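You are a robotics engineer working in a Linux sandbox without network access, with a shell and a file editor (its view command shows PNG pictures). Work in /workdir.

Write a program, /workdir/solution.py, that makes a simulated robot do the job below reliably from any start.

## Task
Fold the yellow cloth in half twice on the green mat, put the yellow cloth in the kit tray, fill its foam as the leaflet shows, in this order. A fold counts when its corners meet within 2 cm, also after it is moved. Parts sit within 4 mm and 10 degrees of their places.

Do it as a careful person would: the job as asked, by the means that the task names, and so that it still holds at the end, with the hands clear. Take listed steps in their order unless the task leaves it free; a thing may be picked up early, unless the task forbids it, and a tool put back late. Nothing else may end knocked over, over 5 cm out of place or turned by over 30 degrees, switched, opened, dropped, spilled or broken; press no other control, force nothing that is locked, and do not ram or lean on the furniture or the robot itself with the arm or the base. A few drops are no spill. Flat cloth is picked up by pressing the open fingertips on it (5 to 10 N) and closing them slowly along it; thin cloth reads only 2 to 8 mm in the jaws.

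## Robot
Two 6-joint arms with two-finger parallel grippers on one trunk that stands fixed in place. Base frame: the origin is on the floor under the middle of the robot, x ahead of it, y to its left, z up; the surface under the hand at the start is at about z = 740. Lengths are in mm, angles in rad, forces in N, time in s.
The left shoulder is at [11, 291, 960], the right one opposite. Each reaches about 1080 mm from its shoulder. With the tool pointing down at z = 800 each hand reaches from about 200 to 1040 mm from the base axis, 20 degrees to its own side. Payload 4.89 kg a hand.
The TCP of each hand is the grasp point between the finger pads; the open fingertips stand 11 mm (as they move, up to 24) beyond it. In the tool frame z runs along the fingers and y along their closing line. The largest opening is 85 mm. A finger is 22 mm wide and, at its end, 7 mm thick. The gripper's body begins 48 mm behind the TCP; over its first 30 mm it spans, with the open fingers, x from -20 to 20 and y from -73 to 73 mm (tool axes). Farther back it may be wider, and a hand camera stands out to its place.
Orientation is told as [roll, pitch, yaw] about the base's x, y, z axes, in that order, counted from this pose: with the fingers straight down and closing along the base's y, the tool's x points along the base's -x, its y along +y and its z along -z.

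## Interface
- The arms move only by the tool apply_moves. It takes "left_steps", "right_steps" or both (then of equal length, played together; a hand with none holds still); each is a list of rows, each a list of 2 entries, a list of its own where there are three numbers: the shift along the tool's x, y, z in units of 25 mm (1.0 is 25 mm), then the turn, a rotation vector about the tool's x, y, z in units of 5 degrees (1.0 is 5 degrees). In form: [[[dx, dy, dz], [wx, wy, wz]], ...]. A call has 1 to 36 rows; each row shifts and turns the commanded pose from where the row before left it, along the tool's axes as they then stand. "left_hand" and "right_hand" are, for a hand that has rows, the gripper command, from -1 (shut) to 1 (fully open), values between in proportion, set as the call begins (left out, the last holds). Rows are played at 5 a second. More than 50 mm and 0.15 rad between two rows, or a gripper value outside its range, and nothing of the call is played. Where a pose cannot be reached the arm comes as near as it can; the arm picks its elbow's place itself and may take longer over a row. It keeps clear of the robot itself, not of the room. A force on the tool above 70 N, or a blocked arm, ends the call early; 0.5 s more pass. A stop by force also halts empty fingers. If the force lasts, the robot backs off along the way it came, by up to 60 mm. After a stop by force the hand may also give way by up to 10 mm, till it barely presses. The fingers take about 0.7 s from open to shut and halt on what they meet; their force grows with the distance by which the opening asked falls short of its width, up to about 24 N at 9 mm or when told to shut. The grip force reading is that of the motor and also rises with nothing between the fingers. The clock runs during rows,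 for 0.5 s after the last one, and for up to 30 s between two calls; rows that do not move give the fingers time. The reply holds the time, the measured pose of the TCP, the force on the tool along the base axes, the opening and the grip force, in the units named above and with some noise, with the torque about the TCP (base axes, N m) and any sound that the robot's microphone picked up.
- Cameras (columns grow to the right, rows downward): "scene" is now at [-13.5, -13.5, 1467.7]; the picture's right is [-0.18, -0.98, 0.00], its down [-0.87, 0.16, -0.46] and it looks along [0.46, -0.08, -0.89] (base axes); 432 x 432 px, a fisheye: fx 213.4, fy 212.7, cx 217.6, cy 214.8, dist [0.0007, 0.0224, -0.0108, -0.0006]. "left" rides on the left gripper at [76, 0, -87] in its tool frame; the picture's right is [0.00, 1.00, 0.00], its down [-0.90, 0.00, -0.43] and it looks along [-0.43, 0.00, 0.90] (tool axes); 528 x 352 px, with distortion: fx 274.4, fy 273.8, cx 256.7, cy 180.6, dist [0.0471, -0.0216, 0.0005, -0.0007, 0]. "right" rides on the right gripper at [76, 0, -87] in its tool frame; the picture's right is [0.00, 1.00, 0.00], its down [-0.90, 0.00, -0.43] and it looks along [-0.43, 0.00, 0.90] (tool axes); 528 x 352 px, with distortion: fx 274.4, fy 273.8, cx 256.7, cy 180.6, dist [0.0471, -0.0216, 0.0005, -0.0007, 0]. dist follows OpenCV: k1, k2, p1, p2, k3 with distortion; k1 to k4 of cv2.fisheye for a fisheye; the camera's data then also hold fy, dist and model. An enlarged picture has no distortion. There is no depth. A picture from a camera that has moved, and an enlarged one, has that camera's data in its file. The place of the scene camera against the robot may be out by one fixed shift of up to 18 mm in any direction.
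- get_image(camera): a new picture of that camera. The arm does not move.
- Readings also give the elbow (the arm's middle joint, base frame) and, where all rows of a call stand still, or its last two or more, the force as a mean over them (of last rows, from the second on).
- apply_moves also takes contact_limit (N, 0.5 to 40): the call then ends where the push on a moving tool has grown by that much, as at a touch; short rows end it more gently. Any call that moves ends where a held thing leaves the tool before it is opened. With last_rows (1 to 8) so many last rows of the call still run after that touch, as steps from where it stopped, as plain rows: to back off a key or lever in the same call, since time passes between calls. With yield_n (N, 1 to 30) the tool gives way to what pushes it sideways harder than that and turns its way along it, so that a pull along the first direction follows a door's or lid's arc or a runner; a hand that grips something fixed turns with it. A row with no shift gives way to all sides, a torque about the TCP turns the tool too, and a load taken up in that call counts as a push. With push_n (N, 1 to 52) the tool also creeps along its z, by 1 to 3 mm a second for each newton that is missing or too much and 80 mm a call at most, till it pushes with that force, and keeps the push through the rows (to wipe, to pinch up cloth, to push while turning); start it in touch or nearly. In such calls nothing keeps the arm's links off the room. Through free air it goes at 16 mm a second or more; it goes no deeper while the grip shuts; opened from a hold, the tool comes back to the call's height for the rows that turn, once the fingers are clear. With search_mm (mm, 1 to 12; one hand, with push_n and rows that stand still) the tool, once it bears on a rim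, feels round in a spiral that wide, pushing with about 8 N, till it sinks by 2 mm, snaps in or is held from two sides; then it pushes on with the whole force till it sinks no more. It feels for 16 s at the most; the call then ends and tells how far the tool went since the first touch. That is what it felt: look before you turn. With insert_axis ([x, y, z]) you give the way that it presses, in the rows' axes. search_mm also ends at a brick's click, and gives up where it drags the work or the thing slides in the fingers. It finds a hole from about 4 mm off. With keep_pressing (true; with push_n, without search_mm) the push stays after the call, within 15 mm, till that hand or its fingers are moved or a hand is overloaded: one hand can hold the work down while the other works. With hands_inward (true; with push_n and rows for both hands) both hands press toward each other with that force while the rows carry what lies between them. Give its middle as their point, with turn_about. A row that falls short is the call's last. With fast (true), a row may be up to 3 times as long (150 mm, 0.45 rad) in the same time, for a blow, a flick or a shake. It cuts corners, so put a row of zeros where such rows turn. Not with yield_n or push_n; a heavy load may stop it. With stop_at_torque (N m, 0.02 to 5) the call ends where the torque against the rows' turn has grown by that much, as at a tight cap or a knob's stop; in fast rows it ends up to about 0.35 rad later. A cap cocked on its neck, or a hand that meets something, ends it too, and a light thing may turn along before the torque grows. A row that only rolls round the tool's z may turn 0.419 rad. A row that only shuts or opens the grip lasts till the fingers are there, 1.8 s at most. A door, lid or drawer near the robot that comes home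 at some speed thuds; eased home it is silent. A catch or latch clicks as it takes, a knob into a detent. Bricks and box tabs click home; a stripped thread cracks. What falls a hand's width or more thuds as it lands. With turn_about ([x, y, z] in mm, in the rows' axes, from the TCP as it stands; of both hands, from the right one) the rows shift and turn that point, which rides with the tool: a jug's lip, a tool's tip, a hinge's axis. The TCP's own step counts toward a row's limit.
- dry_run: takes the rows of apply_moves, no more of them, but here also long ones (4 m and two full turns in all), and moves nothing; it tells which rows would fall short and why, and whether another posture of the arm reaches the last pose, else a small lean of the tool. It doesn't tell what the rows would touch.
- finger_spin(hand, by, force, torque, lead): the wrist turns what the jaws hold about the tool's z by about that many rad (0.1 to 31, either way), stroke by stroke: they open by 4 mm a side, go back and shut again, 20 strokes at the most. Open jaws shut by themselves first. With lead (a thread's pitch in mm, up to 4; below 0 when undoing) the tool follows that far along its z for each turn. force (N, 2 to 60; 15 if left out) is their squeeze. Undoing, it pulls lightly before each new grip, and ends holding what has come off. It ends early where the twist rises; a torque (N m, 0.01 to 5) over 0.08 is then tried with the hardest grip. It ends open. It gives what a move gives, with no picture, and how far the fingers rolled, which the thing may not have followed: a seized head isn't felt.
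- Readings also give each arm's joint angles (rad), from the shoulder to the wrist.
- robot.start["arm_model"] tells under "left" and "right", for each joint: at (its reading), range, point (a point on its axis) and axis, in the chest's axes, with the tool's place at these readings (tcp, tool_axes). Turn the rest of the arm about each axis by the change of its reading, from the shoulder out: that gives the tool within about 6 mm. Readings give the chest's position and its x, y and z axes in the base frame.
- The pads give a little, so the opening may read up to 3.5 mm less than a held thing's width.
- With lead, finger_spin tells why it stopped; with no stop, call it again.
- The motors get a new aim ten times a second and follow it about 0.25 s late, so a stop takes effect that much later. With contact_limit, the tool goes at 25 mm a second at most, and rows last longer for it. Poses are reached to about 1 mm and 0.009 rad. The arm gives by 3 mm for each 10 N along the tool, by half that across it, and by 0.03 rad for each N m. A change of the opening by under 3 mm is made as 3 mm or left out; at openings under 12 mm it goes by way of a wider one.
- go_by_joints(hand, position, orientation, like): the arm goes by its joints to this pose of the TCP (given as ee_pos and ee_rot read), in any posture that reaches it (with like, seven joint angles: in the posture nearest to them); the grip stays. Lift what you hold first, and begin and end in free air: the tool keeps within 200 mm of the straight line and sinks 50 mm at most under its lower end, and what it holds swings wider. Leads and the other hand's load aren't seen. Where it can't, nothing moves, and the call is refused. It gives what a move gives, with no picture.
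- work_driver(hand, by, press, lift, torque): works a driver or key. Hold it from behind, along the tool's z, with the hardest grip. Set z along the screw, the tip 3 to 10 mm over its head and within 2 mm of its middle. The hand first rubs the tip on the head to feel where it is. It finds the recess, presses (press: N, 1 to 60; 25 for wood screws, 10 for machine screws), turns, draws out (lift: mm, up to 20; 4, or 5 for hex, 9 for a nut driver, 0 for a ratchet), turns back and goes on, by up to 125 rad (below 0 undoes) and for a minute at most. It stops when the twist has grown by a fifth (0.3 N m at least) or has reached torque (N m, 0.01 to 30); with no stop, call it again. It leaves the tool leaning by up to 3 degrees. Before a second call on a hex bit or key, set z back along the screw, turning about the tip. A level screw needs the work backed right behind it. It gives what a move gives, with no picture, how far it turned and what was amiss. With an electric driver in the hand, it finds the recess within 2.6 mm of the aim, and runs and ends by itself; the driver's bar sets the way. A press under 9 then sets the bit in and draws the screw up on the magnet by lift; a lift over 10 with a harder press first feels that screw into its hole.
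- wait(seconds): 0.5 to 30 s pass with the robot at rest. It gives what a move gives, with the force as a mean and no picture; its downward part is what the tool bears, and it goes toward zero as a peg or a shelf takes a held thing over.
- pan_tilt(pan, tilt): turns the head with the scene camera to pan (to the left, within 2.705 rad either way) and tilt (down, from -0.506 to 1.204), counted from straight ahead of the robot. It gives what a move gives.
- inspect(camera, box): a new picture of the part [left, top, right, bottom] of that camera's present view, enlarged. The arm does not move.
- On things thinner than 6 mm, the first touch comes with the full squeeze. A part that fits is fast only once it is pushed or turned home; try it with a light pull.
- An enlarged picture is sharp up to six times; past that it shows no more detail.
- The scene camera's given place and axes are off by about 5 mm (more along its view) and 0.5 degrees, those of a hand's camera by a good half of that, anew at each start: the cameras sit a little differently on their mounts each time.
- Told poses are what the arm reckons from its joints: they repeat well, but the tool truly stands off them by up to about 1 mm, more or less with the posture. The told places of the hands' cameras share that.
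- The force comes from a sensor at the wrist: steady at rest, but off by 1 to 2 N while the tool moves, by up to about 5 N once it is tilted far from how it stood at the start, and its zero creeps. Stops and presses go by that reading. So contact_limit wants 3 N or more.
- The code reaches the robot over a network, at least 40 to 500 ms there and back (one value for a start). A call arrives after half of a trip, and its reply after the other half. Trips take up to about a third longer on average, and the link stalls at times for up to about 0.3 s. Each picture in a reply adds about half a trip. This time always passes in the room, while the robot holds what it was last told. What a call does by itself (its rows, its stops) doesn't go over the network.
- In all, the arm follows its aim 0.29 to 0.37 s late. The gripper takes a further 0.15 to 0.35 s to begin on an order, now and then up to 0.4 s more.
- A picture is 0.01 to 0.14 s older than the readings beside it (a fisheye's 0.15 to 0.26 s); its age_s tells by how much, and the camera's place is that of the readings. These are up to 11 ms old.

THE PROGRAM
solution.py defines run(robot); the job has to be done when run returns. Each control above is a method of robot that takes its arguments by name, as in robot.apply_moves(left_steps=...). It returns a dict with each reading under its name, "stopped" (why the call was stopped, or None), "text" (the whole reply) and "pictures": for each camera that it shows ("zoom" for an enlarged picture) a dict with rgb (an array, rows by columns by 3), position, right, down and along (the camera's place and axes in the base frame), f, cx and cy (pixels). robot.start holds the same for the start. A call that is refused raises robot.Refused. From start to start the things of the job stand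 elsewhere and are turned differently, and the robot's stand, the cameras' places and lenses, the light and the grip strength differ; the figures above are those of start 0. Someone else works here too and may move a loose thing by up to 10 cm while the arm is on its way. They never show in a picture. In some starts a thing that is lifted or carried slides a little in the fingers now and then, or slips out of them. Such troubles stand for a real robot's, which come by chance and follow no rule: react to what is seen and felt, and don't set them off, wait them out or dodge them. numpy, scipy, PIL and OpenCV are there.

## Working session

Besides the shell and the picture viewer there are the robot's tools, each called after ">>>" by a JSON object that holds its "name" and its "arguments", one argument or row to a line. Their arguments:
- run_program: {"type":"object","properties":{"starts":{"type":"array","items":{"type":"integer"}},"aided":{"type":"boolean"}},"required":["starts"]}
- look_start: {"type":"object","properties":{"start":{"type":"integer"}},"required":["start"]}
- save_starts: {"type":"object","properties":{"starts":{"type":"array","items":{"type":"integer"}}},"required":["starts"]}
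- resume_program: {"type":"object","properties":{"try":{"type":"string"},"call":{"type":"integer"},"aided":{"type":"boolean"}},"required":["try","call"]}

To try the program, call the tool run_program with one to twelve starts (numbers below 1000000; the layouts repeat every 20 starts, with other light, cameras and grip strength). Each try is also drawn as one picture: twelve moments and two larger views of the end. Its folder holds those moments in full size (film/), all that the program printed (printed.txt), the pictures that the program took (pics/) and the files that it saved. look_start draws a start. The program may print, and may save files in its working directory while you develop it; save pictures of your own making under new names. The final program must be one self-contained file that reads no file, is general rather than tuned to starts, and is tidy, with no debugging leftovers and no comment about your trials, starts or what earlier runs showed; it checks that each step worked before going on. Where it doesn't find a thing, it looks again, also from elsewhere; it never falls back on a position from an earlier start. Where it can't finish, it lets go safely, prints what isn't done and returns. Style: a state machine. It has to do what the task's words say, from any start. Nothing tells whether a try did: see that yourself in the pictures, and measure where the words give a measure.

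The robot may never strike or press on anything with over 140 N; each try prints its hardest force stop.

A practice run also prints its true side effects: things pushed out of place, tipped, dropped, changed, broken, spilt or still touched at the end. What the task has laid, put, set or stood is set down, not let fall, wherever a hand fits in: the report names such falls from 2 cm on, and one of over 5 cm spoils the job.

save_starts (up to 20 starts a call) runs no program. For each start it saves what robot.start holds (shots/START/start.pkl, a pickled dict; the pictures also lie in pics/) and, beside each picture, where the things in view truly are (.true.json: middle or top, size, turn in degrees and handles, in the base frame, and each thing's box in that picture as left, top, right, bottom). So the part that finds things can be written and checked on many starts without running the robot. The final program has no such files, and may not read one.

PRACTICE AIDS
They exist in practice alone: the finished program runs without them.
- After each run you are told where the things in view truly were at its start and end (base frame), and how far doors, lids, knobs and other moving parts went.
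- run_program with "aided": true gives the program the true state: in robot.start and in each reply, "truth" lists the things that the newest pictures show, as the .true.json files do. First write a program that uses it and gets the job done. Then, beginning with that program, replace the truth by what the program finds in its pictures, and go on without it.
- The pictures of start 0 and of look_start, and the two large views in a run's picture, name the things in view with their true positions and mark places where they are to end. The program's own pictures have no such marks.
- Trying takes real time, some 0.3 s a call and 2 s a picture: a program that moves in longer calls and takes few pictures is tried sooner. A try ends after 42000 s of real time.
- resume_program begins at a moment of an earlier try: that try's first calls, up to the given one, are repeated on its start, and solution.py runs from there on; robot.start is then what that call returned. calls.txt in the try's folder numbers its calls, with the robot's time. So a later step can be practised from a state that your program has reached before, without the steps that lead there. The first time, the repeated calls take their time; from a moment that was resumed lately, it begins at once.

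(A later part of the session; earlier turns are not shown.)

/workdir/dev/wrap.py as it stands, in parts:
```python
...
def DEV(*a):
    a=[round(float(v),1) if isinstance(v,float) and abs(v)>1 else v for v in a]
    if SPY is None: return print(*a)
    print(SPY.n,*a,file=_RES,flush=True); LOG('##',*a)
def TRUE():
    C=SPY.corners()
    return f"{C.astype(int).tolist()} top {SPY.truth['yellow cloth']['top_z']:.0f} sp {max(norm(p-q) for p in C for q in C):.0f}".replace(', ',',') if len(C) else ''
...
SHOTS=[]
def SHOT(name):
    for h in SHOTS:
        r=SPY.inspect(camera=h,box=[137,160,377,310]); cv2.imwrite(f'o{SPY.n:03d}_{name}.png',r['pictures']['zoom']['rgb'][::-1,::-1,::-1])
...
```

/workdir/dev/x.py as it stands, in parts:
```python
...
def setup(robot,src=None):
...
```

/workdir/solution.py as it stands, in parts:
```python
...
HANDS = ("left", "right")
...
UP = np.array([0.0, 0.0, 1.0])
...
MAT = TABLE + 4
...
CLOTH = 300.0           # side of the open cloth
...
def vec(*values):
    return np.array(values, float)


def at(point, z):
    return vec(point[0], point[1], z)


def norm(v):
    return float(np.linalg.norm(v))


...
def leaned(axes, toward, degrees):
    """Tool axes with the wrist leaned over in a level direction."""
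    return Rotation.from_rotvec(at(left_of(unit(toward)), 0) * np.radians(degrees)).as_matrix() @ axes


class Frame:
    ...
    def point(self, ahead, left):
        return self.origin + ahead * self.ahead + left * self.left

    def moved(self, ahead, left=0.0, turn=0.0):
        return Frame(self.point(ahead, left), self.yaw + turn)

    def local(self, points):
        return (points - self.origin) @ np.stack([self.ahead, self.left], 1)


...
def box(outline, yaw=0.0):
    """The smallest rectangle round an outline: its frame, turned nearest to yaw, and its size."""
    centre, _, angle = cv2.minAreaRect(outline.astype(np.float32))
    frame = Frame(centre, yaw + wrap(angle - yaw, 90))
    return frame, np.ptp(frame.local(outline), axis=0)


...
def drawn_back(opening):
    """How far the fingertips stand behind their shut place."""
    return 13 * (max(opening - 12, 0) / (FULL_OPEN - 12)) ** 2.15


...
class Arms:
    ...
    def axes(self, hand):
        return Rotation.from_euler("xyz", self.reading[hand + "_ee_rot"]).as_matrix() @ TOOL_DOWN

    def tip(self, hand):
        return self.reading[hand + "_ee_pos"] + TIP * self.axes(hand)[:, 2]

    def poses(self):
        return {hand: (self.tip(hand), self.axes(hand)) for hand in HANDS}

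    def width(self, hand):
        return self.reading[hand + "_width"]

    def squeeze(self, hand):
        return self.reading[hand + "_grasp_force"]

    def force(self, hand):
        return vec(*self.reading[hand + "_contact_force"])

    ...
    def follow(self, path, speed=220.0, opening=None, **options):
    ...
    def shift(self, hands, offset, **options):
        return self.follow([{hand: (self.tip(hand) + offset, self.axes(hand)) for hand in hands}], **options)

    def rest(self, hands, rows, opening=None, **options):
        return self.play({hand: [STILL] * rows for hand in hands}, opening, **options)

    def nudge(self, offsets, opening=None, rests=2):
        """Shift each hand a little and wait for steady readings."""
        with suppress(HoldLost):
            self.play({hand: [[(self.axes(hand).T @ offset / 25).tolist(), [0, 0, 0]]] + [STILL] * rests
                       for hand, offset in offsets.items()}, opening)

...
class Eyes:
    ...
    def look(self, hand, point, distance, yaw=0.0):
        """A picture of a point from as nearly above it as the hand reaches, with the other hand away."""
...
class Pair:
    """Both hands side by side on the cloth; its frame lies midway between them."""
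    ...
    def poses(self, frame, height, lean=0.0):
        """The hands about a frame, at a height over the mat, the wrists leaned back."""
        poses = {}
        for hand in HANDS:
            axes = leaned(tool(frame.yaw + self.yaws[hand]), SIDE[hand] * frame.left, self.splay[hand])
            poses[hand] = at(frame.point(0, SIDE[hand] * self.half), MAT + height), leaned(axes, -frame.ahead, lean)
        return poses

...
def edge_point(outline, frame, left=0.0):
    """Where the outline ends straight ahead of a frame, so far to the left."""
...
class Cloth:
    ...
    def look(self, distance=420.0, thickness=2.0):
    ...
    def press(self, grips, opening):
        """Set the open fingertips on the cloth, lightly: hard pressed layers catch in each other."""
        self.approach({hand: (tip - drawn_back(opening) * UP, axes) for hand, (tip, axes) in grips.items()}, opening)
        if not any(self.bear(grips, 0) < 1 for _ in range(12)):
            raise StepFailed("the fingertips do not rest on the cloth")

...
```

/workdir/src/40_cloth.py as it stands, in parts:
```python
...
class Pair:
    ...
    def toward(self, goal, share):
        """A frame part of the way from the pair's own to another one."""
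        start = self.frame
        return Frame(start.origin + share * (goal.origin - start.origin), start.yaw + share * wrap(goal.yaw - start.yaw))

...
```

```bash
cd /workdir && cat dev/wrap.py dev/x.py dev/j1.py dev/k2.py dev/k3.py dev/last.sh dev/two.sh dev/mont.py dev/env.py; ls runs | tail -20; cat dev/cloth_v2.txt | sed -n 150,300p
```

```text
# ---- dev wrapper
import sys as _sys, os as _os, time as _time, pickle as _pickle, traceback as _tb
np.set_printoptions(precision=1,suppress=True,linewidth=200)
_LOG=None; _RES=None; SPY=None
def LOG(*a):
    print(*a,file=_LOG,flush=True)
def DEV(*a):
    a=[round(float(v),1) if isinstance(v,float) and abs(v)>1 else v for v in a]
    if SPY is None: return print(*a)
    print(SPY.n,*a,file=_RES,flush=True); LOG('##',*a)
def TRUE():
    C=SPY.corners()
    return f"{C.astype(int).tolist()} top {SPY.truth['yellow cloth']['top_z']:.0f} sp {max(norm(p-q) for p in C for q in C):.0f}".replace(', ',',') if len(C) else ''
class Spy:
    def __init__(s,r):
        s._r=r; s.start=dict(r.start); s.Refused=r.Refused; s.n=0; s.t0=_time.time(); s.truth={}; s._t(r.start); s.hist=[]; s.time=0
        if 'arm_model' not in s.start or 'left_ee_pos' not in s.start:
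            s.start=dict(s.wait(seconds=0.5)); s.start['arm_model']=_pickle.load(open('/workdir/shots/0/start.pkl','rb'))['arm_model']
    def _t(s,r):
        for t in r.get('truth') or []: s.truth[t['name']+('_top' if 'top' in t else '')]=t
    def corners(s):
        return np.array(s.truth['yellow cloth']['own_corners']) if 'yellow cloth' in s.truth else np.zeros((0,3))
    def __getattr__(s,name):
        def call(**kw):
            st=[f.name for f in _tb.extract_stack()[:-1] if f.name not in('play','follow','go','shift','rest','run','_run','<module>','call','_run_code','_run_module_as_main','main')][-3:]
            r=getattr(s._r,name)(**kw); s.n+=1; s._t(r); s.time=r.get('time',s.time)
            o={k:(len(v) if k.endswith('steps') else (round(v,2) if isinstance(v,float) else v)) for k,v in kw.items()}
            line=f"{s.n} t={s.time} r={_time.time()-s.t0:.0f} {'>'.join(st)} {name if name!='apply_moves' else ''} {str(o).replace(chr(39),'')}"
            for h in HANDS:
                if h+'_steps' in kw and h+'_ee_pos' in r:
                    line+=f"\n     {h[0]} {r[h+'_ee_pos']} {np.degrees(r[h+'_ee_rot'])} F{r[h+'_contact_force']} w{r[h+'_width']} g{r[h+'_grasp_force']}"
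            if r.get('stopped'): line+='\n     STOP '+r['stopped'][:160]
            for l in r['text'].split('\n'):
                if 'sound' in l or 'heard' in l or 'reach' in l or 'search' in l or name=='dry_run': line+='\n     '+l
            if name=='apply_moves' and r.get('truth') and len(s.corners()): line+="\n     C "+TRUE()
            LOG(line)
            for p in r.get('pictures',{}).values():
                _pickle.dump(dict(pic=p,truth=dict(s.truth),reading=s.hist[-1] if s.hist else None,where=st),open(f'p{s.n:03d}.pkl','wb'))
            if 'left_ee_pos' in r: s.hist=[{k:v for k,v in r.items() if k!='pictures'}]
            return r
        return call
def SAVE(plan,name,marks=()):
    if SPY is None: return
    o=np.clip(plan.rgb,0,255).astype(np.uint8).copy()
    for ms,col in((SPY.corners(),(255,0,0)),(marks,(0,0,255))):
        for q in ms: cv2.circle(o,tuple(int(round(v)) for v in ((np.array(q[:2])-plan.origin)/plan.step)[::-1]),5,col,2)
    cv2.imwrite(f'o{SPY.n:03d}_{name}.png',o[::-1,::-1,::-1])
SHOTS=[]
def SHOT(name):
    for h in SHOTS:
        r=SPY.inspect(camera=h,box=[137,160,377,310]); cv2.imwrite(f'o{SPY.n:03d}_{name}.png',r['pictures']['zoom']['rgb'][::-1,::-1,::-1])
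_run=run
def run(robot):
    global _LOG,_RES,SPY
    _LOG=open('log.txt','w'); _RES=open('res.txt','w'); SPY=Spy(robot); LOG(_os.getcwd())
    _run(SPY)
def RUN(): return int(_os.path.basename(_os.getcwd())[:3])
def zs(robot,h,name,box=[157,170,357,290]):
    r=robot.inspect(camera=h,box=box); cv2.imwrite(f'o{SPY.n:03d}_{name}.png',r['pictures']['zoom']['rgb'][::-1,::-1,::-1])
def snap(robot,p,name,half=35):
    q=project(robot.get_image(camera='scene')['pictures']['scene'],p)
    r=robot.inspect(camera='scene',box=[int(q[0]-half),int(q[1]-half*.7),int(q[0]+half),int(q[1]+half*.7)])
    cv2.imwrite(f'o{SPY.n:03d}_{name}.png',r['pictures']['zoom']['rgb'][...,::-1])
def setup(robot,src=None):
    import glob
    a=Arms(robot); a.reading=robot.wait(seconds=0.5); e=Eyes(robot,a); s=int(_os.getcwd().split('start')[-1])
    f=sorted(glob.glob(f'/workdir/runs/*_start{s}/mount.pkl'))
    if f: e.mount=_pickle.load(open(f[-1],'rb'))
    robot.get_image(camera='scene'); bay=vec(*SPY.truth['kit tray_top']['top'][:2])
    c=Cloth(a,e,Frame(bay+[95,370],0)); c.place=vec(*SPY.truth['yellow cloth']['centre'][:2])
    return a,e,c,Frame(bay,0),s
def run(robot):
    arms=Arms(robot); eyes=Eyes(robot,arms)
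    m=eyes.survey(mat_green,40000)
    eyes.calibrate('left',m+vec(-90,-50)); _pickle.dump(eyes.mount,open('mount.pkl','wb'))
    mat=eyes.find_mat(m); bay=vec(*SPY.truth['kit tray_top']['top'][:2]); DEV('mat',m-bay-[95,370],mat.origin-bay-[95,370],mat.yaw)
    cloth=Cloth(arms,eyes,mat)
    try:
        cloth.spread(); DEV('FOLD1'); cloth.fold_once(); DEV('FOLD2'); cloth.fold_twice(); DEV('STOW'); cloth.stow(Frame(bay,0))
    except StepFailed as e: DEV('FAILED',e)
def retract(w): return 13*(max(w-12,0)/73)**2.15
def step(a,hands,dz,opening=None,n=2):
    rows={h:[[(a.axes(h).T@(dz[h]*UP)/25).tolist(),[0,0,0]]]+[[[0,0,0],[0,0,0]]]*n for h in hands}
    with suppress(HoldLost): a.play(rows,opening)
def gentle(a,c,grips,op,f,ends):
    hands=list(grips)
    c.approach({h:(at(p,MAT+5-retract(op)),R) for h,(p,R) in grips.items()},op); a.rest(hands,2)
    zero={h:a.force(h)[2] for h in hands}
    def F(h): return a.force(h)[2]-zero[h]
    def log(t): DEV(t,*[f"z{a.tip(h)[2]-MAT+retract(a.width(h)):.1f} F{F(h):.1f} w{a.width(h)} g{a.reading[h+'_grasp_force']} |" for h in hands])
    for k in range(7):
        step(a,hands,{h:-2.5 if k==0 else (F(h)-f)/3.3 for h in hands}); log('down')
        if all(abs(F(h)-f)<1 for h in hands): break
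    w=op
    for o in [o for o in (44,37,26) if o<op-3]+ends:
        step(a,hands,{h:(F(h)-f)/5+retract(w)-retract(o) for h in hands},o,3); w=o; log(o)
def run(robot):
    a,e,c,bay,s=setup(robot); SHOTS[:]=HANDS
    c.trail=vec(-1,0); c.look()
    middles = [c.open_end()[0].moved(-CLOTH / 2, 0, turn) for turn in (90, -90)]
    ends = [edge_point(c.outline, middle) - 12 * middle.ahead for middle in middles]
    pair = Pair(*sorted(ends, key=lambda end: -end[1]), yaws=(90, 90))
    gentle(a,c,pair.poses(pair.frame,0),40,3,[10,6.6,3.3,0])
    goal = c.mat.moved(-22, np.clip(60 - c.mat.origin[1], -110, 110), -90)
    a.follow([pair.poses(pair.frame, 175)], speed=120)
    a.follow(pair.carried(goal.moved(135), (175,150), (0, 30)), speed=150); a.rest(HANDS,3); DEV('hangs',TRUE())
    a.follow([pair.poses(goal.moved(x),z,30) for x,z in ((135,140),(95,127),(55,108),(20,80),(-10,45),(-30,20),(-45,10),(-70,9))],speed=90)
    c.release(HANDS, 16, -45 * goal.ahead); c.place=goal.origin; c.look(thickness=3)
    frame = box(c.outline, c.mat.yaw - 90)[0]
    middle = Frame(np.mean(c.corners(frame.yaw), 0), frame.yaw)
    hems, fold = edge_point(c.outline, middle), edge_point(c.outline, middle.moved(0, 0, 180)); out=frame.ahead
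    DEV('once folded',hems,fold)
    pair = Pair(fold + 10 * out, hems - 8*out, splay=(3, 3))
    gentle(a,c,pair.poses(pair.frame,0),42,3,[13,10,6.6,3.3]); SHOT('held')
    a.shift(HANDS,25*UP,speed=60); SHOT('up'); DEV(TRUE())
def scoop(c,pair,lean,op,path,shut):
    a=c.arms; s=np.sin(np.radians(lean)); co=np.cos(np.radians(lean))
    c.press(pair.poses(pair.frame.moved(op/2*co-7),(op/2+7)*s+1.5,lean),op)
    def outer(h): return pair.frame.local(a.tip(h)[:2])[0]-a.width(h)/2
    def log(t): DEV(t,*[f"z{a.tip(h)[2]-MAT:.1f} d{outer(h):.1f} F{a.force(h)[2]} w{a.width(h)} g{a.squeeze(h)} |" for h in HANDS],TRUE())
    log('down'); a.nudge({h:0.8*UP for h in HANDS}); last=vec(-7,0)
    for p in path:
        d=vec(*p)-last; last=vec(*p)
        a.shift(HANDS,at(d[0]*pair.frame.ahead,d[1]),speed=20); log(p)
        if p[1]: SHOT('p')
    for o in (*range(op-7,10,-7),shut):
        a.nudge({h:at((o-a.width(h))*0.3*pair.frame.ahead,0) for h in HANDS},o,3); log(o)
    SHOT('shut')
def ends(c,inset,yaw):
    frame,size=box(c.outline,yaw)
    return [edge_point(c.outline,frame,side*(size[1]/2-inset)) for side in(-1,1)]
def run(robot):
    a,e,c,bay,s=setup(robot); SHOTS[:]=HANDS
    c.trail=vec(0,-1); c.look(thickness=3)
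    pair=Pair(*ends(c,13,180),splay=2); DEV(pair.frame.origin,pair.frame.yaw)
    scoop(c,pair,6,32,[(2,0),(10,6),(16,3)],3)
    a.nudge({h:25*UP for h in HANDS}); SHOT('up'); DEV(TRUE())
    far=Pair(*ends(c,13,0)[::-1]); DEV(far.frame.origin,far.frame.yaw)
    a.follow([pair.poses(pair.toward(far.frame,t),z,l) for t,z,l in ((0.15,60,0),(0.4,100,-10),(0.7,80,-25),(0.92,25,-35),(0.97,10,-35))],speed=90); SHOT('over'); DEV(TRUE())
    a.nudge({h:3*UP for h in HANDS},14,3)
    a.shift(HANDS,at(35*far.frame.ahead,30),speed=50); c.place=far.frame.point(-75,0); c.look(300,6)
#!/bin/bash
# usage: last.sh cols width
n=$(ls runs | tail -1 | cut -d_ -f1)
for d in runs/${n}_*; do echo $d; cat $d/res.txt; grep -i "reach\|STOP\|sound" $d/log.txt | cut -c1-160; done
python3 dev/mont.py ${1:-4} ${2:-390} runs/${n}_*/o*.png
#!/bin/bash
n=$(ls runs | tail -1 | cut -d_ -f1); cat runs/${n}_*/res.txt | cut -c1-${2:-200}; grep -hi "reach\|STOP\|sound" runs/${n}_*/log.txt | cut -c1-160
f=$(ls runs/${n}_*/o*.png | grep -v look); python3 dev/mont.py $1 $((1600/$1)) $(echo "$f" | sed -n '1~2p') $(echo "$f" | sed -n '2~2p') $(ls runs/${n}_*/o*look.png | tail -n +2)
import sys,glob,os
from PIL import Image, ImageDraw
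def mont(fs,out,cols=3,w=528):
    ims=[Image.open(f).convert('RGB') for f in fs]
    ims=[i.resize((w,int(i.height*w/i.width)),Image.LANCZOS) for i in ims]
    rows=[ims[i:i+cols] for i in range(0,len(ims),cols)]
    H=sum(max(i.height for i in r) for r in rows)
    W=Image.new('RGB',(w*cols,H)); y=0; k=0; d=ImageDraw.Draw(W)
    for r in rows:
        for j,i in enumerate(r):
            W.paste(i,(j*w,y)); d.text((j*w+3,y+3),'/'.join(fs[k].split('/')[1:]).replace('pics/',''),fill=(255,0,0)); k+=1
        y+=max(i.height for i in r)
    W.save(out)
if __name__=='__main__':
    cols=int(sys.argv[1]); w=int(sys.argv[2]); mont(sys.argv[3:],'view/m.png',cols,w)
import glob,pickle,sys,os
for f in sorted(glob.glob('/workdir/src/*.py')): exec(compile(open(f).read(),f,'exec'))
np.set_printoptions(precision=2,suppress=True,linewidth=200)
def DEV(*a): print(*a)
def SAVE(*a,**k): pass
def TRUE(): return ''
def load(f): return pickle.load(open(f,'rb'))
def corr(pic,m): return Eyes.corrected(Eyes,pic,m)
def show(ims,cols=3,name='m'):
    ims=[np.clip(i,0,255).astype(np.uint8) for i in ims]; ims=[np.dstack([i]*3) if i.ndim==2 else i for i in ims]
    h=max(i.shape[0] for i in ims); w=max(i.shape[1] for i in ims); rows=-(-len(ims)//cols)
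    W=np.zeros((rows*h,cols*w,3),np.uint8)
    for k,i in enumerate(ims): W[k//cols*h:k//cols*h+i.shape[0],k%cols*w:k%cols*w+i.shape[1]]=i
    cv2.imwrite(f'/workdir/view/{name}.png',W[...,::-1])
045_start7
046_start7
047_start7
048_start7
049_start7
050_start10
050_start11
050_start12
050_start13
050_start14
050_start15
050_start8
050_start9
051_start7
052_start7
053_start3
054_start3
055_start7
056_start7
057_start7
            return self.draw_near()
        self.pinch(grips, (50, 56, 62))
        pair = Pair(*(grips[hand][0][:2] for hand in HANDS))
        pair.splay = 10 if pair.half < 90 else 0
        onward = np.sign(pair.frame.ahead @ (pair.frame.origin - self.place))
        hang, lean = self.home.moved(-150 * onward), 0 if onward > 0 else 22
        pair.frame = pair.frame.moved(-40 * onward)
        self.arms.follow(pair.carried(hang, (130, 230, 290, 307), (0, lean)))
        pair.half = 145
        self.arms.follow([pair.poses(hang, 307, lean)], speed=20, contact_limit=3)
        pair.half = norm(self.arms.tip("left") - self.arms.tip("right")) / 2 - 1
        DEV("  gap", round(2 * pair.half + 2), onward, TRUE())
        self.arms.follow([pair.poses(hang.moved(onward * run), height, lean if height > 200 else 0)
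                          for run, height in ((-10, 282), (30, 222), (170, 72), (250, 22), (285, 8))], speed=150)
        self.release(HANDS, 50, vec(0, 0))
        self.place, self.trail = self.home.origin, -onward * self.home.ahead

    def spread(self):
        self.look()
        if not self.lies_open() and norm(self.place - self.home.origin) > 40:
            self.draw_near()
            self.look()
        for attempt in range(9):
            if self.lies_open():
                return
            self.shake_out(crosswise=attempt % 3 == 2)
            self.look()
        raise StepFailed("the cloth does not lie open")

    def fold_once(self):
        """Lift the cloth by its middle line so that the halves hang together, and lay it down trailing."""
        frame = box(self.outline, bearing(self.trail))[0]
        ends = []
        for corner, turn in zip(self.corners(frame.yaw), (90, -90)):
            middle = Frame(corner - CLOTH / 2 * frame.ahead, frame.yaw + turn)
            ends.append(edge_point(self.outline, middle) - 12 * middle.ahead)
        pair = Pair(*sorted(ends, key=lambda end: -end[1]), yaws=(90, 90))
        goal = self.mat.moved(-22, np.clip(30 - self.mat.origin[1], -150, 150), -90)
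        self.pinch(pair.poses(pair.frame, 6), (38, 41, 44))
        self.arms.follow([pair.poses(pair.frame, 175)], speed=120)
        self.arms.follow(pair.carried(goal.moved(75), (175,), (0, 30)), speed=150)
        self.arms.rest(HANDS, 3)
        DEV("  hangs", [self.arms.width(h) for h in HANDS], TRUE())
        self.arms.follow([pair.poses(goal.moved(ahead), height, 30)
                          for ahead, height in ((75, 145), (45, 110), (-25, 45), (-55, 21), (-65, 10))], speed=100)
        self.release(HANDS, 16, -45 * goal.ahead)
        self.place, self.trail = goal.origin, goal.ahead
        self.look(thickness=3)

    def near_ends(self, inset):
        """Two points on the near edge, so far in from its left and right."""
        frame, size = box(self.outline, self.mat.yaw + 180)
        return [edge_point(self.outline, frame, side * (size[1] / 2 - inset)) for side in (-1, 1)]

    def gather(self, pair, lean):
        """Take all layers at an edge: the outer fingers push it along the mat into an arch, up to the inner ones."""
        self.approach(pair.poses(pair.frame.moved(17), 4 + lean / 2, lean), 44)
        self.arms.rest(HANDS, 6, push_n=5)
        for opening, run in ((44, 14), (32, 5), (22, 5), (13, 4), (0, 4)):
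            self.arms.shift(HANDS, at(run * pair.frame.ahead, 0), speed=10, opening=opening, push_n=4)
            if opening in (44, 22, 0): SHOT(f"g{opening}")
        DEV("  shut", [self.arms.width(h) for h in HANDS], [pair.frame.local(self.arms.tip(h)[:2]) for h in HANDS], pair.half, TRUE())
        self.check_hold()
        pair.frame = pair.frame.moved(self.BITE)

    def corner_below(self, hand, end):
        """The corner on a hand's side of the cloth's far end, seen while the hand carries the near end."""
        plan = Plan(self.eyes.picture(hand), end.point(0, SIDE[hand] * CLOTH / 4), 55, MAT + 3, 0.5)
        for outline in plan.outlines(yellow(plan.rgb), 400):
            return extreme(outline, SIDE[hand] * end.left + end.ahead)
        raise StepFailed("the cloth has moved during the fold")

    def fold_twice(self):
        """Take the near end, draw the cloth straight and carry that end over to the far one."""
        pair = Pair(*self.near_ends(15), splay=6)
        self.gather(pair, 8)
        start = Frame(pair.frame.point(-max(25, pair.frame.origin[0] - 510), 0), self.mat.yaw)
        self.arms.follow(pair.carried(start, (10,), (8,)), speed=90)
        self.arms.follow([pair.poses(start.moved(run), height, lean) for run, height, lean in
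                          ((25, 42, 0), (100, 96, -10), (155, 66, -20))], speed=90)
        self.arms.rest(HANDS, 1)
        fold, hems = (self.corner_below(hand, start.moved(CLOTH - self.BITE)) for hand in HANDS)
        goal = Frame(hems, bearing(fold - hems) - 90).moved(-self.BITE, pair.half + 11)
        DEV("  goal", fold, hems, goal.yaw, start.local(hems), start.local(fold), TRUE())
        self.arms.follow([pair.poses(goal.moved(ahead), height, -25) for ahead, height in ((-8, 26), (0, 15))], speed=90)
        self.unroll(goal.ahead)
        self.place, self.trail = goal.point(self.BITE - CLOTH / 4, 0), goal.ahead
        self.look(300, 8)

    def unroll(self, onward):
        """Let a gathered edge go so that it falls open ahead."""
        self.arms.rest(HANDS, 4, 24)
        SHOT("open")
        self.arms.follow([{hand: (self.arms.tip(hand) + at(run * onward, rise), self.arms.axes(hand)) for hand in HANDS}
                          for run, rise in ((14, 10), (45, 20), (55, 40))], speed=50)

    def stow(self, bay):
        """Take the folded cloth by its second fold and draw it over the foam into the tray."""
        pair = Pair(*self.near_ends(16), splay=10, yaws=(-90, -90))
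        self.gather(pair, 13)
        self.arms.follow([pair.poses(pair.frame.moved(15), 45, 13), pair.poses(pair.frame.moved(40), 150, 20)], speed=100)
        self.arms.follow([pair.poses(bay.moved(135), 150, 25)], speed=120)
        self.arms.rest(HANDS, 3)
        DEV("  hangs", [self.arms.width(h) for h in HANDS], TRUE())
        self.arms.follow([pair.poses(bay.moved(ahead), height, 25) for ahead, height in
                          ((130, 120), (100, 100), (60, 70), (10, 35), (-15, 18), (-25, 10))], speed=70)
        DEV("  laid", TRUE())
        self.unroll(-bay.ahead)
        self.place, self.trail = bay.origin, bay.ahead
        self.look(300, 8)
```

```bash
cd /workdir
cat > dev/k4.py <<'EOF'
def scoop(c,pair,lean,op,path,shut,shots=False):
    a=c.arms; s=np.sin(np.radians(lean)); co=np.cos(np.radians(lean))
    c.press(pair.poses(pair.frame.moved(op/2*co-7),(op/2+7)*s+1.5,lean),op)
    def outer(h): return pair.frame.local(a.tip(h)[:2])[0]-a.width(h)/2
    def log(t): DEV(t,*[f"z{a.tip(h)[2]-MAT:.1f} d{outer(h):.1f} w{a.width(h)} g{a.squeeze(h)} |" for h in HANDS])
    log('down'); a.nudge({h:0.8*UP for h in HANDS}); last=vec(-7,0)
    for p in path:
        d=vec(*p)-last; last=vec(*p)
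        a.shift(HANDS,at(d[0]*pair.frame.ahead,d[1]),speed=20)
    if shots: SHOT('p')
    w=op
    for o in (*range(op-6,11,-6),8,shut):
        a.nudge({h:at((o-w)*0.5*pair.frame.ahead,drawn_back(w)-drawn_back(o)+(o-w)/2*s) for h in HANDS},o,2); w=o
    log('shut')
def ends(c,inset,yaw):
    frame,size=box(c.outline,yaw)
    return [edge_point(c.outline,frame,side*(size[1]/2-inset)) for side in(1,-1)]
def run(robot):
    a,e,c,bay,s=setup(robot); SHOTS[:]=HANDS
    c.trail=vec(0,-1)
    for k,path in enumerate(([(2,0),(10,6)],[(2,0),(12,8)],[(1,0),(5,6),(12,6)],[(2,0),(10,4)])):
        c.look(thickness=3)
        pair=Pair(*ends(c,13,180)[::-1],splay=2); DEV('TRY',path,pair.frame.origin,pair.frame.yaw)
        scoop(c,pair,6,44,path,3,True)
        a.nudge({h:at(3*pair.frame.ahead,25) for h in HANDS}); SHOT('up'); DEV('up',a.tip('right'),[a.width(h) for h in HANDS],TRUE())
        with suppress(HoldLost): a.follow([pair.poses(pair.frame.moved(4),9,35)],speed=60)
        a.nudge({h:3*UP for h in HANDS},14,3)
        a.shift(HANDS,at(-30*pair.frame.ahead,15),speed=50)
    c.look(thickness=3)
EOF
cat src/*.py dev/x.py dev/k4.py dev/wrap.py > solution.py
```

```text
(no output)
```

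>>> {"name": "resume_program", "arguments": {
  "try": "044_start7",
  "call": 82,
  "aided": true
}}

```text
start 7: the program ran to its end; ended at 383 s after 123 calls; force stops 0; side effects: none; picture: runs/058_start7/film.png
truly, at the start (base frame, mm): yellow cloth middle [765.0, 146.0, 757.0], its own corners [[730.0, 194.0, 753.0], [685.0, 139.0, 745.0], [878.0, 97.0, 745.0], [870.0, 256.0, 746.0]], 40% lying open; green mat top [775.0, 130.0, 744.0], turned 90.0 degrees; kit tray top [680.0, -240.0, 744.0], turned -90.0 degrees; blue spray bottle middle [670.0, -499.0, 789.0], turned -94.0 degrees; red primer bottle middle [824.0, -427.0, 774.0], turned 78.0 degrees; green wax tube middle [504.0, -442.0, 780.0], turned 160.0 degrees; pocket squeegee middle [609.0, -395.0, 789.0], turned -90.0 degrees; felt block middle [756.0, -433.0, 770.0], turned 24.0 degrees; kit tray middle [730.0, -240.0, 755.0], turned -90.0 degrees
truly, at the end (base frame, mm): yellow cloth middle [730.0, 22.0, 747.0], its own corners [[885.0, -47.0, 751.0], [586.0, -35.0, 747.0], [567.0, -27.0, 745.0], [855.0, -67.0, 745.0]], 53% lying open; green mat top [775.0, 130.0, 744.0], turned 90.0 degrees; kit tray top [680.0, -240.0, 744.0], turned -90.0 degrees; blue spray bottle middle [670.0, -499.0, 789.0], turned -94.0 degrees; red primer bottle middle [824.0, -427.0, 774.0], turned 78.0 degrees; green wax tube middle [504.0, -442.0, 780.0], turned 160.0 degrees; pocket squeegee middle [609.0, -395.0, 789.0], turned -90.0 degrees; felt block middle [756.0, -433.0, 770.0], turned 24.0 degrees; kit tray middle [730.0, -240.0, 755.0], turned -90.0 degrees
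```

```bash
cd /workdir && dev/two.sh 8
```

```text
bash: dev/two.sh: Permission denied
```

```bash
cd /workdir && chmod +x dev/*.sh; dev/two.sh 8
```

```text
5 look 44407 [301. 153.] 0.0 [[903,-39,746],[606,-39,748],[604,-39,750],[901,-39,747]] top 753 sp 299
5 TRY [(2, 0), (10, 6)] [604.   31.5] -0.9022211615301501
13 down z1.2 d-7.2 w43.9 g0.2 | z0.2 d-6.5 w43.9 g0.2 |
25 shut z7.0 d9.5 w3.9 g4.4 | z5.9 d11.1 w2.3 g6.1 |
28 up [617.1 -32.  774.6] [2.3, 2.3] [[901,-40,745],[618,-31,778],[617,-38,788],[899,-41,747]] top 788 sp 287
34 look 44367 [304. 150.] -0.7472991943359375 [[897,-43,746],[603,-38,750],[597,-38,755],[893,-45,746]] top 755 sp 300
34 TRY [(2, 0), (12, 8)] [598.3  31.9] -2.8
40 down z0.9 d-7.0 w44.7 g0.0 | z0.2 d-7.7 w44.5 g0.5 |
52 shut z9.0 d12.0 w3.9 g4.6 | z8.8 d11.4 w3.6 g1.7 |
55 up [611.9 -30.4 777.6] [2.9, 3.1] [[897,-43,746],[612,-38,781],[611,-37,788],[893,-45,746]] top 788 sp 289
61 look 44668 [309. 150.] -2.0 [[893,-44,747],[597,-39,751],[591,-37,754],[886,-49,745]] top 759 sp 302
61 TRY [(1, 0), (5, 6), (12, 6)] [592.6  33.7] -3.6
67 down z1.0 d-6.7 w43.9 g0.3 | z0.4 d-6.3 w43.7 g0.1 |
80 shut z8.7 d11.4 w3.9 g3.3 | z7.2 d13.1 w2.1 g27.8 |
83 up [605.2 -29.6 775.4] [2.9, 3.1] [[886,-49,747],[605,-37,779],[604,-33,790],[879,-53,745]] top 790 sp 286
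89 look 44657 [309. 150.] -3.0 [[885,-49,747],[588,-36,751],[581,-34,754],[877,-54,745]] top 759 sp 304
89 TRY [(2, 0), (10, 4)] [585.1  34.1] -4.7
102 down z0.8 d-6.7 w44.5 g0.4 | z-2.9 d-7.3 w43.9 g0.9 |
114 shut z6.9 d9.7 w5.2 g8.9 | z-0.3 d-5.5 w22.1 g25.4 |
117 up [594.7 -29.1 769.6] [5.2, 3.1] [[885,-47,751],[589,-35,753],[595,-28,779],[855,-67,745]] top 779 sp 296
123 look 45465 [319. 152.] -6.4 [[885,-47,751],[586,-35,747],[567,-27,745],[855,-67,745]] top 762 sp 319
     STOP stopped in row 3 (right hand): the held thing left the tool; the commanded pose is now the measured one
```

View /workdir/view/m.png

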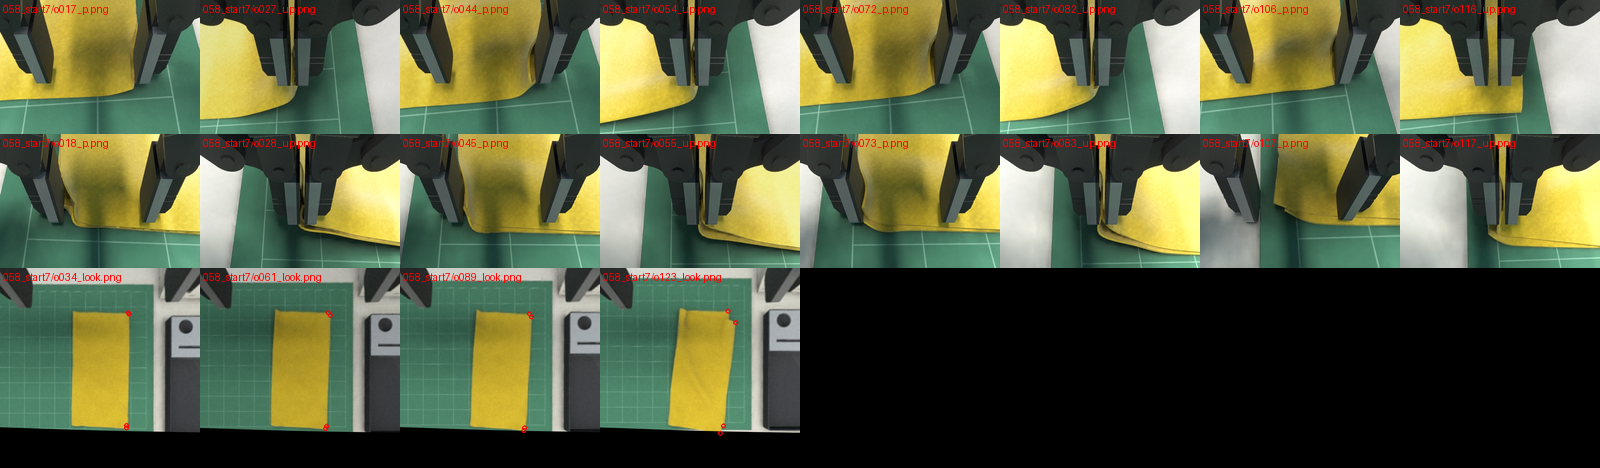

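```bash
cd /workdir
python3 - <<'EOF'
s=open('dev/k4.py').read()
s=s.replace("([(2,0),(10,6)],[(2,0),(12,8)],[(1,0),(5,6),(12,6)],[(2,0),(10,4)])","([(2,0),(8,11),(16,11),(16,5)],[(3,0),(8,11),(15,22),(30,22),(30,8)],[(2,0),(10,13),(16,13),(15,5)],[(3,0),(12,13),(18,20),(29,20),(29,7)])")
s=s.replace("at(3*pair.frame.ahead,25)","at(12*pair.frame.ahead,25)").replace("pair.frame.moved(4),9,35","pair.frame.moved(path[-1][0]-5),9,35")
open('dev/k4.py','w').write(s)
EOF
cat src/*.py dev/x.py dev/k4.py dev/wrap.py > solution.py
```

```text
(no output)
```

>>> {"name": "resume_program", "arguments": {
  "try": "044_start7",
  "call": 82,
  "aided": true
}}

```text
start 7: the program ran to its end; ended at 390 s after 126 calls; force stops 0; side effects: none; picture: runs/059_start7/film.png
truly, at the start (base frame, mm): yellow cloth middle [765.0, 146.0, 757.0], its own corners [[730.0, 194.0, 753.0], [685.0, 139.0, 745.0], [878.0, 97.0, 745.0], [870.0, 256.0, 746.0]], 40% lying open; green mat top [775.0, 130.0, 744.0], turned 90.0 degrees; kit tray top [680.0, -240.0, 744.0], turned -90.0 degrees; blue spray bottle middle [670.0, -499.0, 789.0], turned -94.0 degrees; red primer bottle middle [824.0, -427.0, 774.0], turned 78.0 degrees; green wax tube middle [504.0, -442.0, 780.0], turned 160.0 degrees; pocket squeegee middle [609.0, -395.0, 789.0], turned -90.0 degrees; felt block middle [756.0, -433.0, 770.0], turned 24.0 degrees; kit tray middle [730.0, -240.0, 755.0], turned -90.0 degrees
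truly, at the end (base frame, mm): yellow cloth middle [725.0, 34.0, 748.0], its own corners [[882.0, -26.0, 750.0], [595.0, -18.0, 754.0], [600.0, -17.0, 764.0], [855.0, -44.0, 745.0]], 49% lying open; green mat top [775.0, 130.0, 744.0], turned 90.0 degrees; kit tray top [680.0, -240.0, 744.0], turned -90.0 degrees; blue spray bottle middle [670.0, -499.0, 789.0], turned -94.0 degrees; red primer bottle middle [824.0, -427.0, 774.0], turned 78.0 degrees; green wax tube middle [504.0, -442.0, 780.0], turned 160.0 degrees; pocket squeegee middle [609.0, -395.0, 789.0], turned -90.0 degrees; felt block middle [756.0, -433.0, 770.0], turned 24.0 degrees; kit tray middle [730.0, -240.0, 755.0], turned -90.0 degrees
```

```bash
cd /workdir && dev/two.sh 8
```

```text
5 look 44383 [301. 153.] 0.0 [[903,-39,746],[606,-39,748],[604,-39,750],[901,-39,747]] top 753 sp 299
5 TRY [(2, 0), (8, 11), (16, 11), (16, 5)] [604.   31.5] -0.9022211615301501
12 down z1.3 d-7.1 w43.9 g0.0 | z0.3 d-7.2 w43.9 g0.0 |
26 shut z6.3 d16.3 w2.3 g5.9 | z6.2 d15.6 w3.9 g11.2 |
29 up [631.4 -32.8 774.5] [2.3, 2.9] [[902,-39,746],[631,-31,786],[631,-36,793],[897,-42,746]] top 793 sp 275
35 look 44174 [307. 150.] -2.0 [[900,-40,747],[602,-30,748],[596,-34,752],[890,-45,745]] top 761 sp 304
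35 TRY [(3, 0), (8, 11), (15, 22), (30, 22), (30, 8)] [598.4  37.1] -3.6
42 down z0.8 d-7.5 w44.5 g0.0 | z0.3 d-6.7 w43.9 g0.1 |
57 shut z9.3 d30.9 w2.1 g10.3 | z7.8 d30.2 w3.1 g0.2 |
60 up [637.7 -27.5 777. ] [2.1, 3.1] [[900,-40,747],[611,-27,766],[639,-33,776],[890,-45,745]] top 796 sp 290
66 look 43795 [305. 150.] -2.1 [[900,-40,747],[602,-27,748],[599,-31,758],[890,-45,745]] top 766 sp 301
66 TRY [(2, 0), (10, 13), (16, 13), (15, 5)] [603.4  37.1] -6.1
73 down z0.9 d-6.9 w43.9 g0.0 | z0.2 d-7.1 w44.7 g0.1 |
87 shut z6.3 d14.4 w5.2 g10.3 | z4.8 d14.7 w2.9 g0.0 |
90 up [624.9 -27.9 773.6] [5.2, 2.9] [[889,-29,747],[605,-12,756],[624,-35,786],[879,-34,746]] top 801 sp 285
96 look 42647 [297. 151.] 1.6 [[884,-27,747],[596,-17,752],[588,-27,758],[874,-32,746]] top 766 sp 296
96 TRY [(3, 0), (12, 13), (18, 20), (29, 20), (29, 7)] [588.7  32.9] -1.3
102 down z1.0 d-7.1 w43.7 g0.1 | z0.3 d-7.0 w43.9 g0.0 |
117 shut z8.5 d27.1 w5.7 g10.8 | z7.7 d28.6 w2.9 g14.5 |
120 up [628.6 -30.5 776.5] [5.7, 2.9] [[884,-27,750],[597,-16,757],[630,-12,783],[861,-41,745]] top 805 sp 287
126 look 42515 [309. 150.] -2.0 [[882,-26,750],[595,-18,754],[600,-17,764],[855,-44,745]] top 766 sp 287
```

View /workdir/view/m.png

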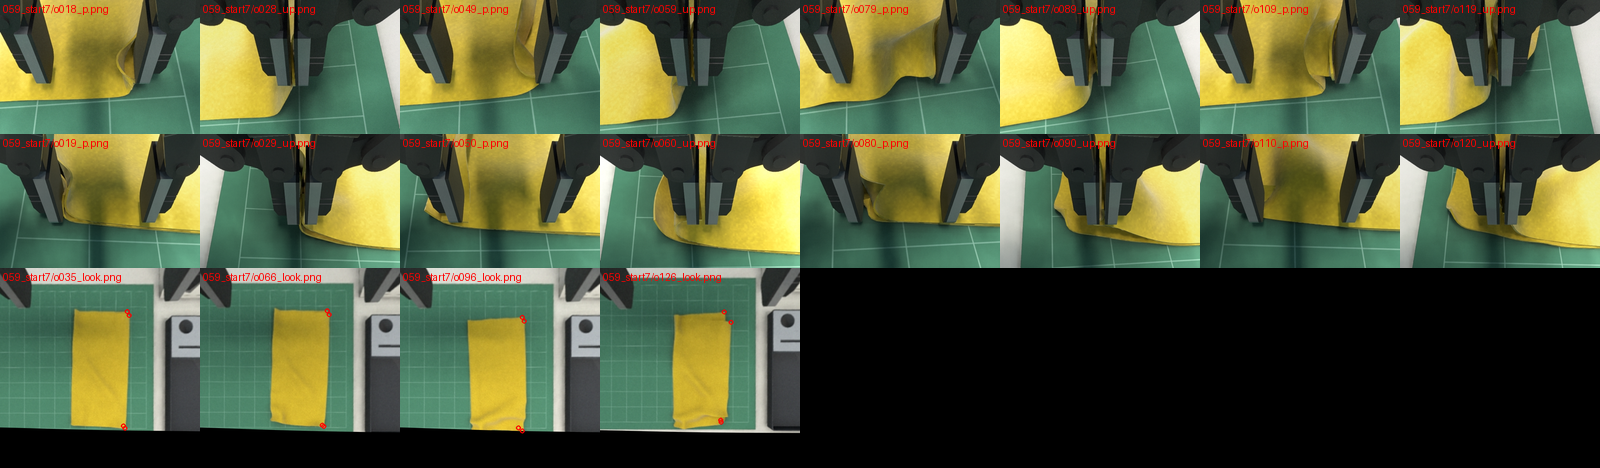

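```bash
cd /workdir
cp src/40_cloth.py dev/cloth_v3.txt
python3 - <<'EOF'
s=open('src/40_cloth.py').read()
i=s.index("    def fold_twice(self):")
s=s[:i]+'''    def end_pair(self, outward, **options):
        """The hands at both corners of one end of the folded cloth, facing the cloth."""
        frame, size = box(self.outline, outward)
        return Pair(*(edge_point(self.outline, frame, side * (size[1] / 2 - 13)) for side in (1, -1)), **options)

    def scoop(self, grips, inward, strokes, opening=44.0):
        """Take all layers of an edge: the outer fingertips push it along the mat, turn it up and stay as the jaws shut.

        A stroke tells how far in and how high the outer fingertip goes, and how far the wrist leans out.
        """
        def poses(depth, height, lean, opening):
            across = at(np.cos(np.radians(lean)) * inward, np.sin(np.radians(lean)))
            turned = {hand: leaned(axes, -inward, lean) for hand, (_, axes) in grips.items()}
            return {hand: (at(grips[hand][0][:2] + depth * inward, floor[hand] + height)
                           + opening / 2 * across + drawn_back(opening) * axes[:, 2], axes) for hand, axes in turned.items()}

        floor = dict.fromkeys(HANDS, MAT)
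        self.press(poses(-7, 4, 6, opening), opening)
        floor = {hand: MAT + 0.8 + self.arms.tip(hand)[2] - poses(-7, 0, 6, opening)[hand][0][2] for hand in HANDS}
        DEV("  floor", floor)
        for stroke in strokes:
            self.arms.follow([poses(*stroke, opening)], speed=20)
        SHOT("in")
        for step in (38, 32, 26, 20, 14, 8, 3):
            with suppress(HoldLost):
                self.arms.follow([poses(*strokes[-1], step)], opening=step)
        self.arms.rest(HANDS, 3)
        DEV("  shut", [(self.arms.width(h), self.arms.squeeze(h)) for h in HANDS], self.arms.tip("right"), TRUE())

    def fold_twice(self):
        """Take the far end and carry it over to the near one."""
        pair = self.end_pair(self.mat.yaw, splay=2)
        near = self.end_pair(self.mat.yaw + 180).frame.moved(0, 0, 180)
        length = norm(pair.frame.origin - near.origin)
        short = np.clip(length - CLOTH - 1, 0, 8)
        DEV("  ends", pair.frame.origin, near.origin, length)
        self.scoop(pair.poses(pair.frame, 0), -pair.frame.ahead,
                   [(short + depth, height, 6) for depth, height in ((2, 0), (8, 10), (16, 10), (16, 5))])
        self.arms.follow([pair.poses(pair.toward(near, run / CLOTH), height, lean) for run, height, lean in
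                          ((42, 32, -6), (100, 90, 0), (150, 118, 10), (200, 92, 25), (250, 47, 40), (277, 21, 40), (288, 14, 40))], speed=90)
        SHOT("over"); DEV("  over", [self.arms.force(h) for h in HANDS], TRUE())
        self.arms.nudge(dict.fromkeys(HANDS, 2 * UP), 13, 3)
        self.arms.shift(HANDS, at(-35 * near.ahead, 10), speed=40)
        self.place, self.trail = near.point(CLOTH / 4, 0), near.ahead
        self.look(300, 6)

    def stow(self, bay):
        """Take the folded cloth by the edge where its corners meet and draw it over the foam into the tray."""
        end = self.end_pair(self.mat.yaw + 180)
        pair = Pair(end.frame.point(0, -end.half), end.frame.point(0, end.half), splay=2)
        self.scoop(pair.poses(pair.frame, 0), pair.frame.ahead, [(12, 0, 6), (15, 4, 25), (18, 7, 45), (30, 7, 45)])
        self.arms.follow([pair.poses(pair.frame.moved(ahead), height, 30) for ahead, height in ((50, 40), (130, 140), (130, 180))], speed=90)
        SHOT("up")
        DEV("  hangs", [self.arms.width(h) for h in HANDS], self.arms.tip("right"), TRUE())
'''
open('src/40_cloth.py','w').write(s)
EOF
cat > dev/k5.py <<'EOF'
def run(robot):
    a,e,c,bay,s=setup(robot); SHOTS[:]=HANDS
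    c.trail=vec(0,-1); c.look(thickness=3); c.fold_twice(); c.stow(bay)
EOF
cat src/*.py dev/x.py dev/k5.py dev/wrap.py > solution.py
```

```text
(no output)
```

>>> {"name": "resume_program", "arguments": {
  "try": "053_start3",
  "call": 135,
  "aided": true
}}

```text
start 3: the program ran to its end; ended at 399 s after 55 calls; force stops 0; side effects: microfibre is still touched; picture: runs/060_start3/film.png
truly, at the start (base frame, mm): yellow cloth middle [759.0, 264.0, 759.0], its own corners [[721.0, 332.0, 761.0], [681.0, 264.0, 745.0], [849.0, 171.0, 746.0], [891.0, 317.0, 745.0]], 32% lying open; green mat top [725.0, 180.0, 744.0], turned 90.0 degrees; kit tray top [630.0, -190.0, 744.0], turned -90.0 degrees; blue spray bottle middle [647.0, -431.0, 789.0], turned -131.0 degrees; red primer bottle middle [664.0, -379.0, 774.0], turned -6.0 degrees; green wax tube middle [808.0, -374.0, 780.0], turned 58.0 degrees; pocket squeegee middle [559.0, -345.0, 789.0], turned -90.0 degrees; felt block middle [470.0, -422.0, 770.0], turned -134.0 degrees; kit tray middle [680.0, -190.0, 755.0], turned -90.0 degrees
truly, at the end (base frame, mm): yellow cloth middle [684.0, 83.0, 869.0], its own corners [[642.0, 141.0, 814.0], [671.0, 16.0, 933.0], [668.0, 4.0, 937.0], [664.0, 8.0, 944.0]], 13% lying open; green mat top [725.0, 180.0, 744.0], turned 90.0 degrees; kit tray top [630.0, -190.0, 744.0], turned -90.0 degrees; blue spray bottle middle [647.0, -431.0, 789.0], turned -131.0 degrees; red primer bottle middle [664.0, -379.0, 774.0], turned -6.0 degrees; green wax tube middle [808.0, -374.0, 780.0], turned 58.0 degrees; pocket squeegee middle [559.0, -345.0, 789.0], turned -90.0 degrees; felt block middle [470.0, -422.0, 770.0], turned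 -134.0 degrees; kit tray middle [680.0, -190.0, 755.0], turned -90.0 degrees; cleaning kit leaflet middle [984.0, -285.0, 873.0], turned -90.0 degrees
```

```bash
cd /workdir && dev/two.sh 4
```

```text
5 look 44756 [304. 152.] 0.0 [[557,6,745],[558,11,747],[849,9,749],[856,5,750]] top 757 sp 299
5   ends [854.5  78. ] [554.  78.] 300.5
11   floor {'left': np.float64(745.7410927658713), 'right': np.float64(745.7453364533643)}
25   shut [(3.1, 1.2), (2.9, 13.6)] [838.4  15.6 751.1] [[557,6,745],[558,11,747],[839,11,765],[840,7,764]] top 765 sp 284
28   over [array([ 1.1,  1.5, -0.6]), array([-0.5,  0.8,  1.7])] [[557,6,745],[553,12,745],[558,9,767],[559,6,767]] top 767 sp 24
33 look 22881 [155. 153.] -0.4373626708984375 [[558,6,745],[554,12,745],[550,10,751],[553,7,751]] top 763 sp 11
38   floor {'left': np.float64(745.6387263032472), 'right': np.float64(745.7539600356471)}
52   shut [(11.5, 23.6), (3.6, 15.4)] [578.9  13.8 754.3] [[557,9,746],[570,18,761],[567,7,764],[561,10,771]] top 772 sp 25
55   hangs [11.5, 3.6] [676.8  10.9 923.6] [[645,141,814],[671,16,933],[668,4,937],[664,8,945]] top 945 sp 188
```

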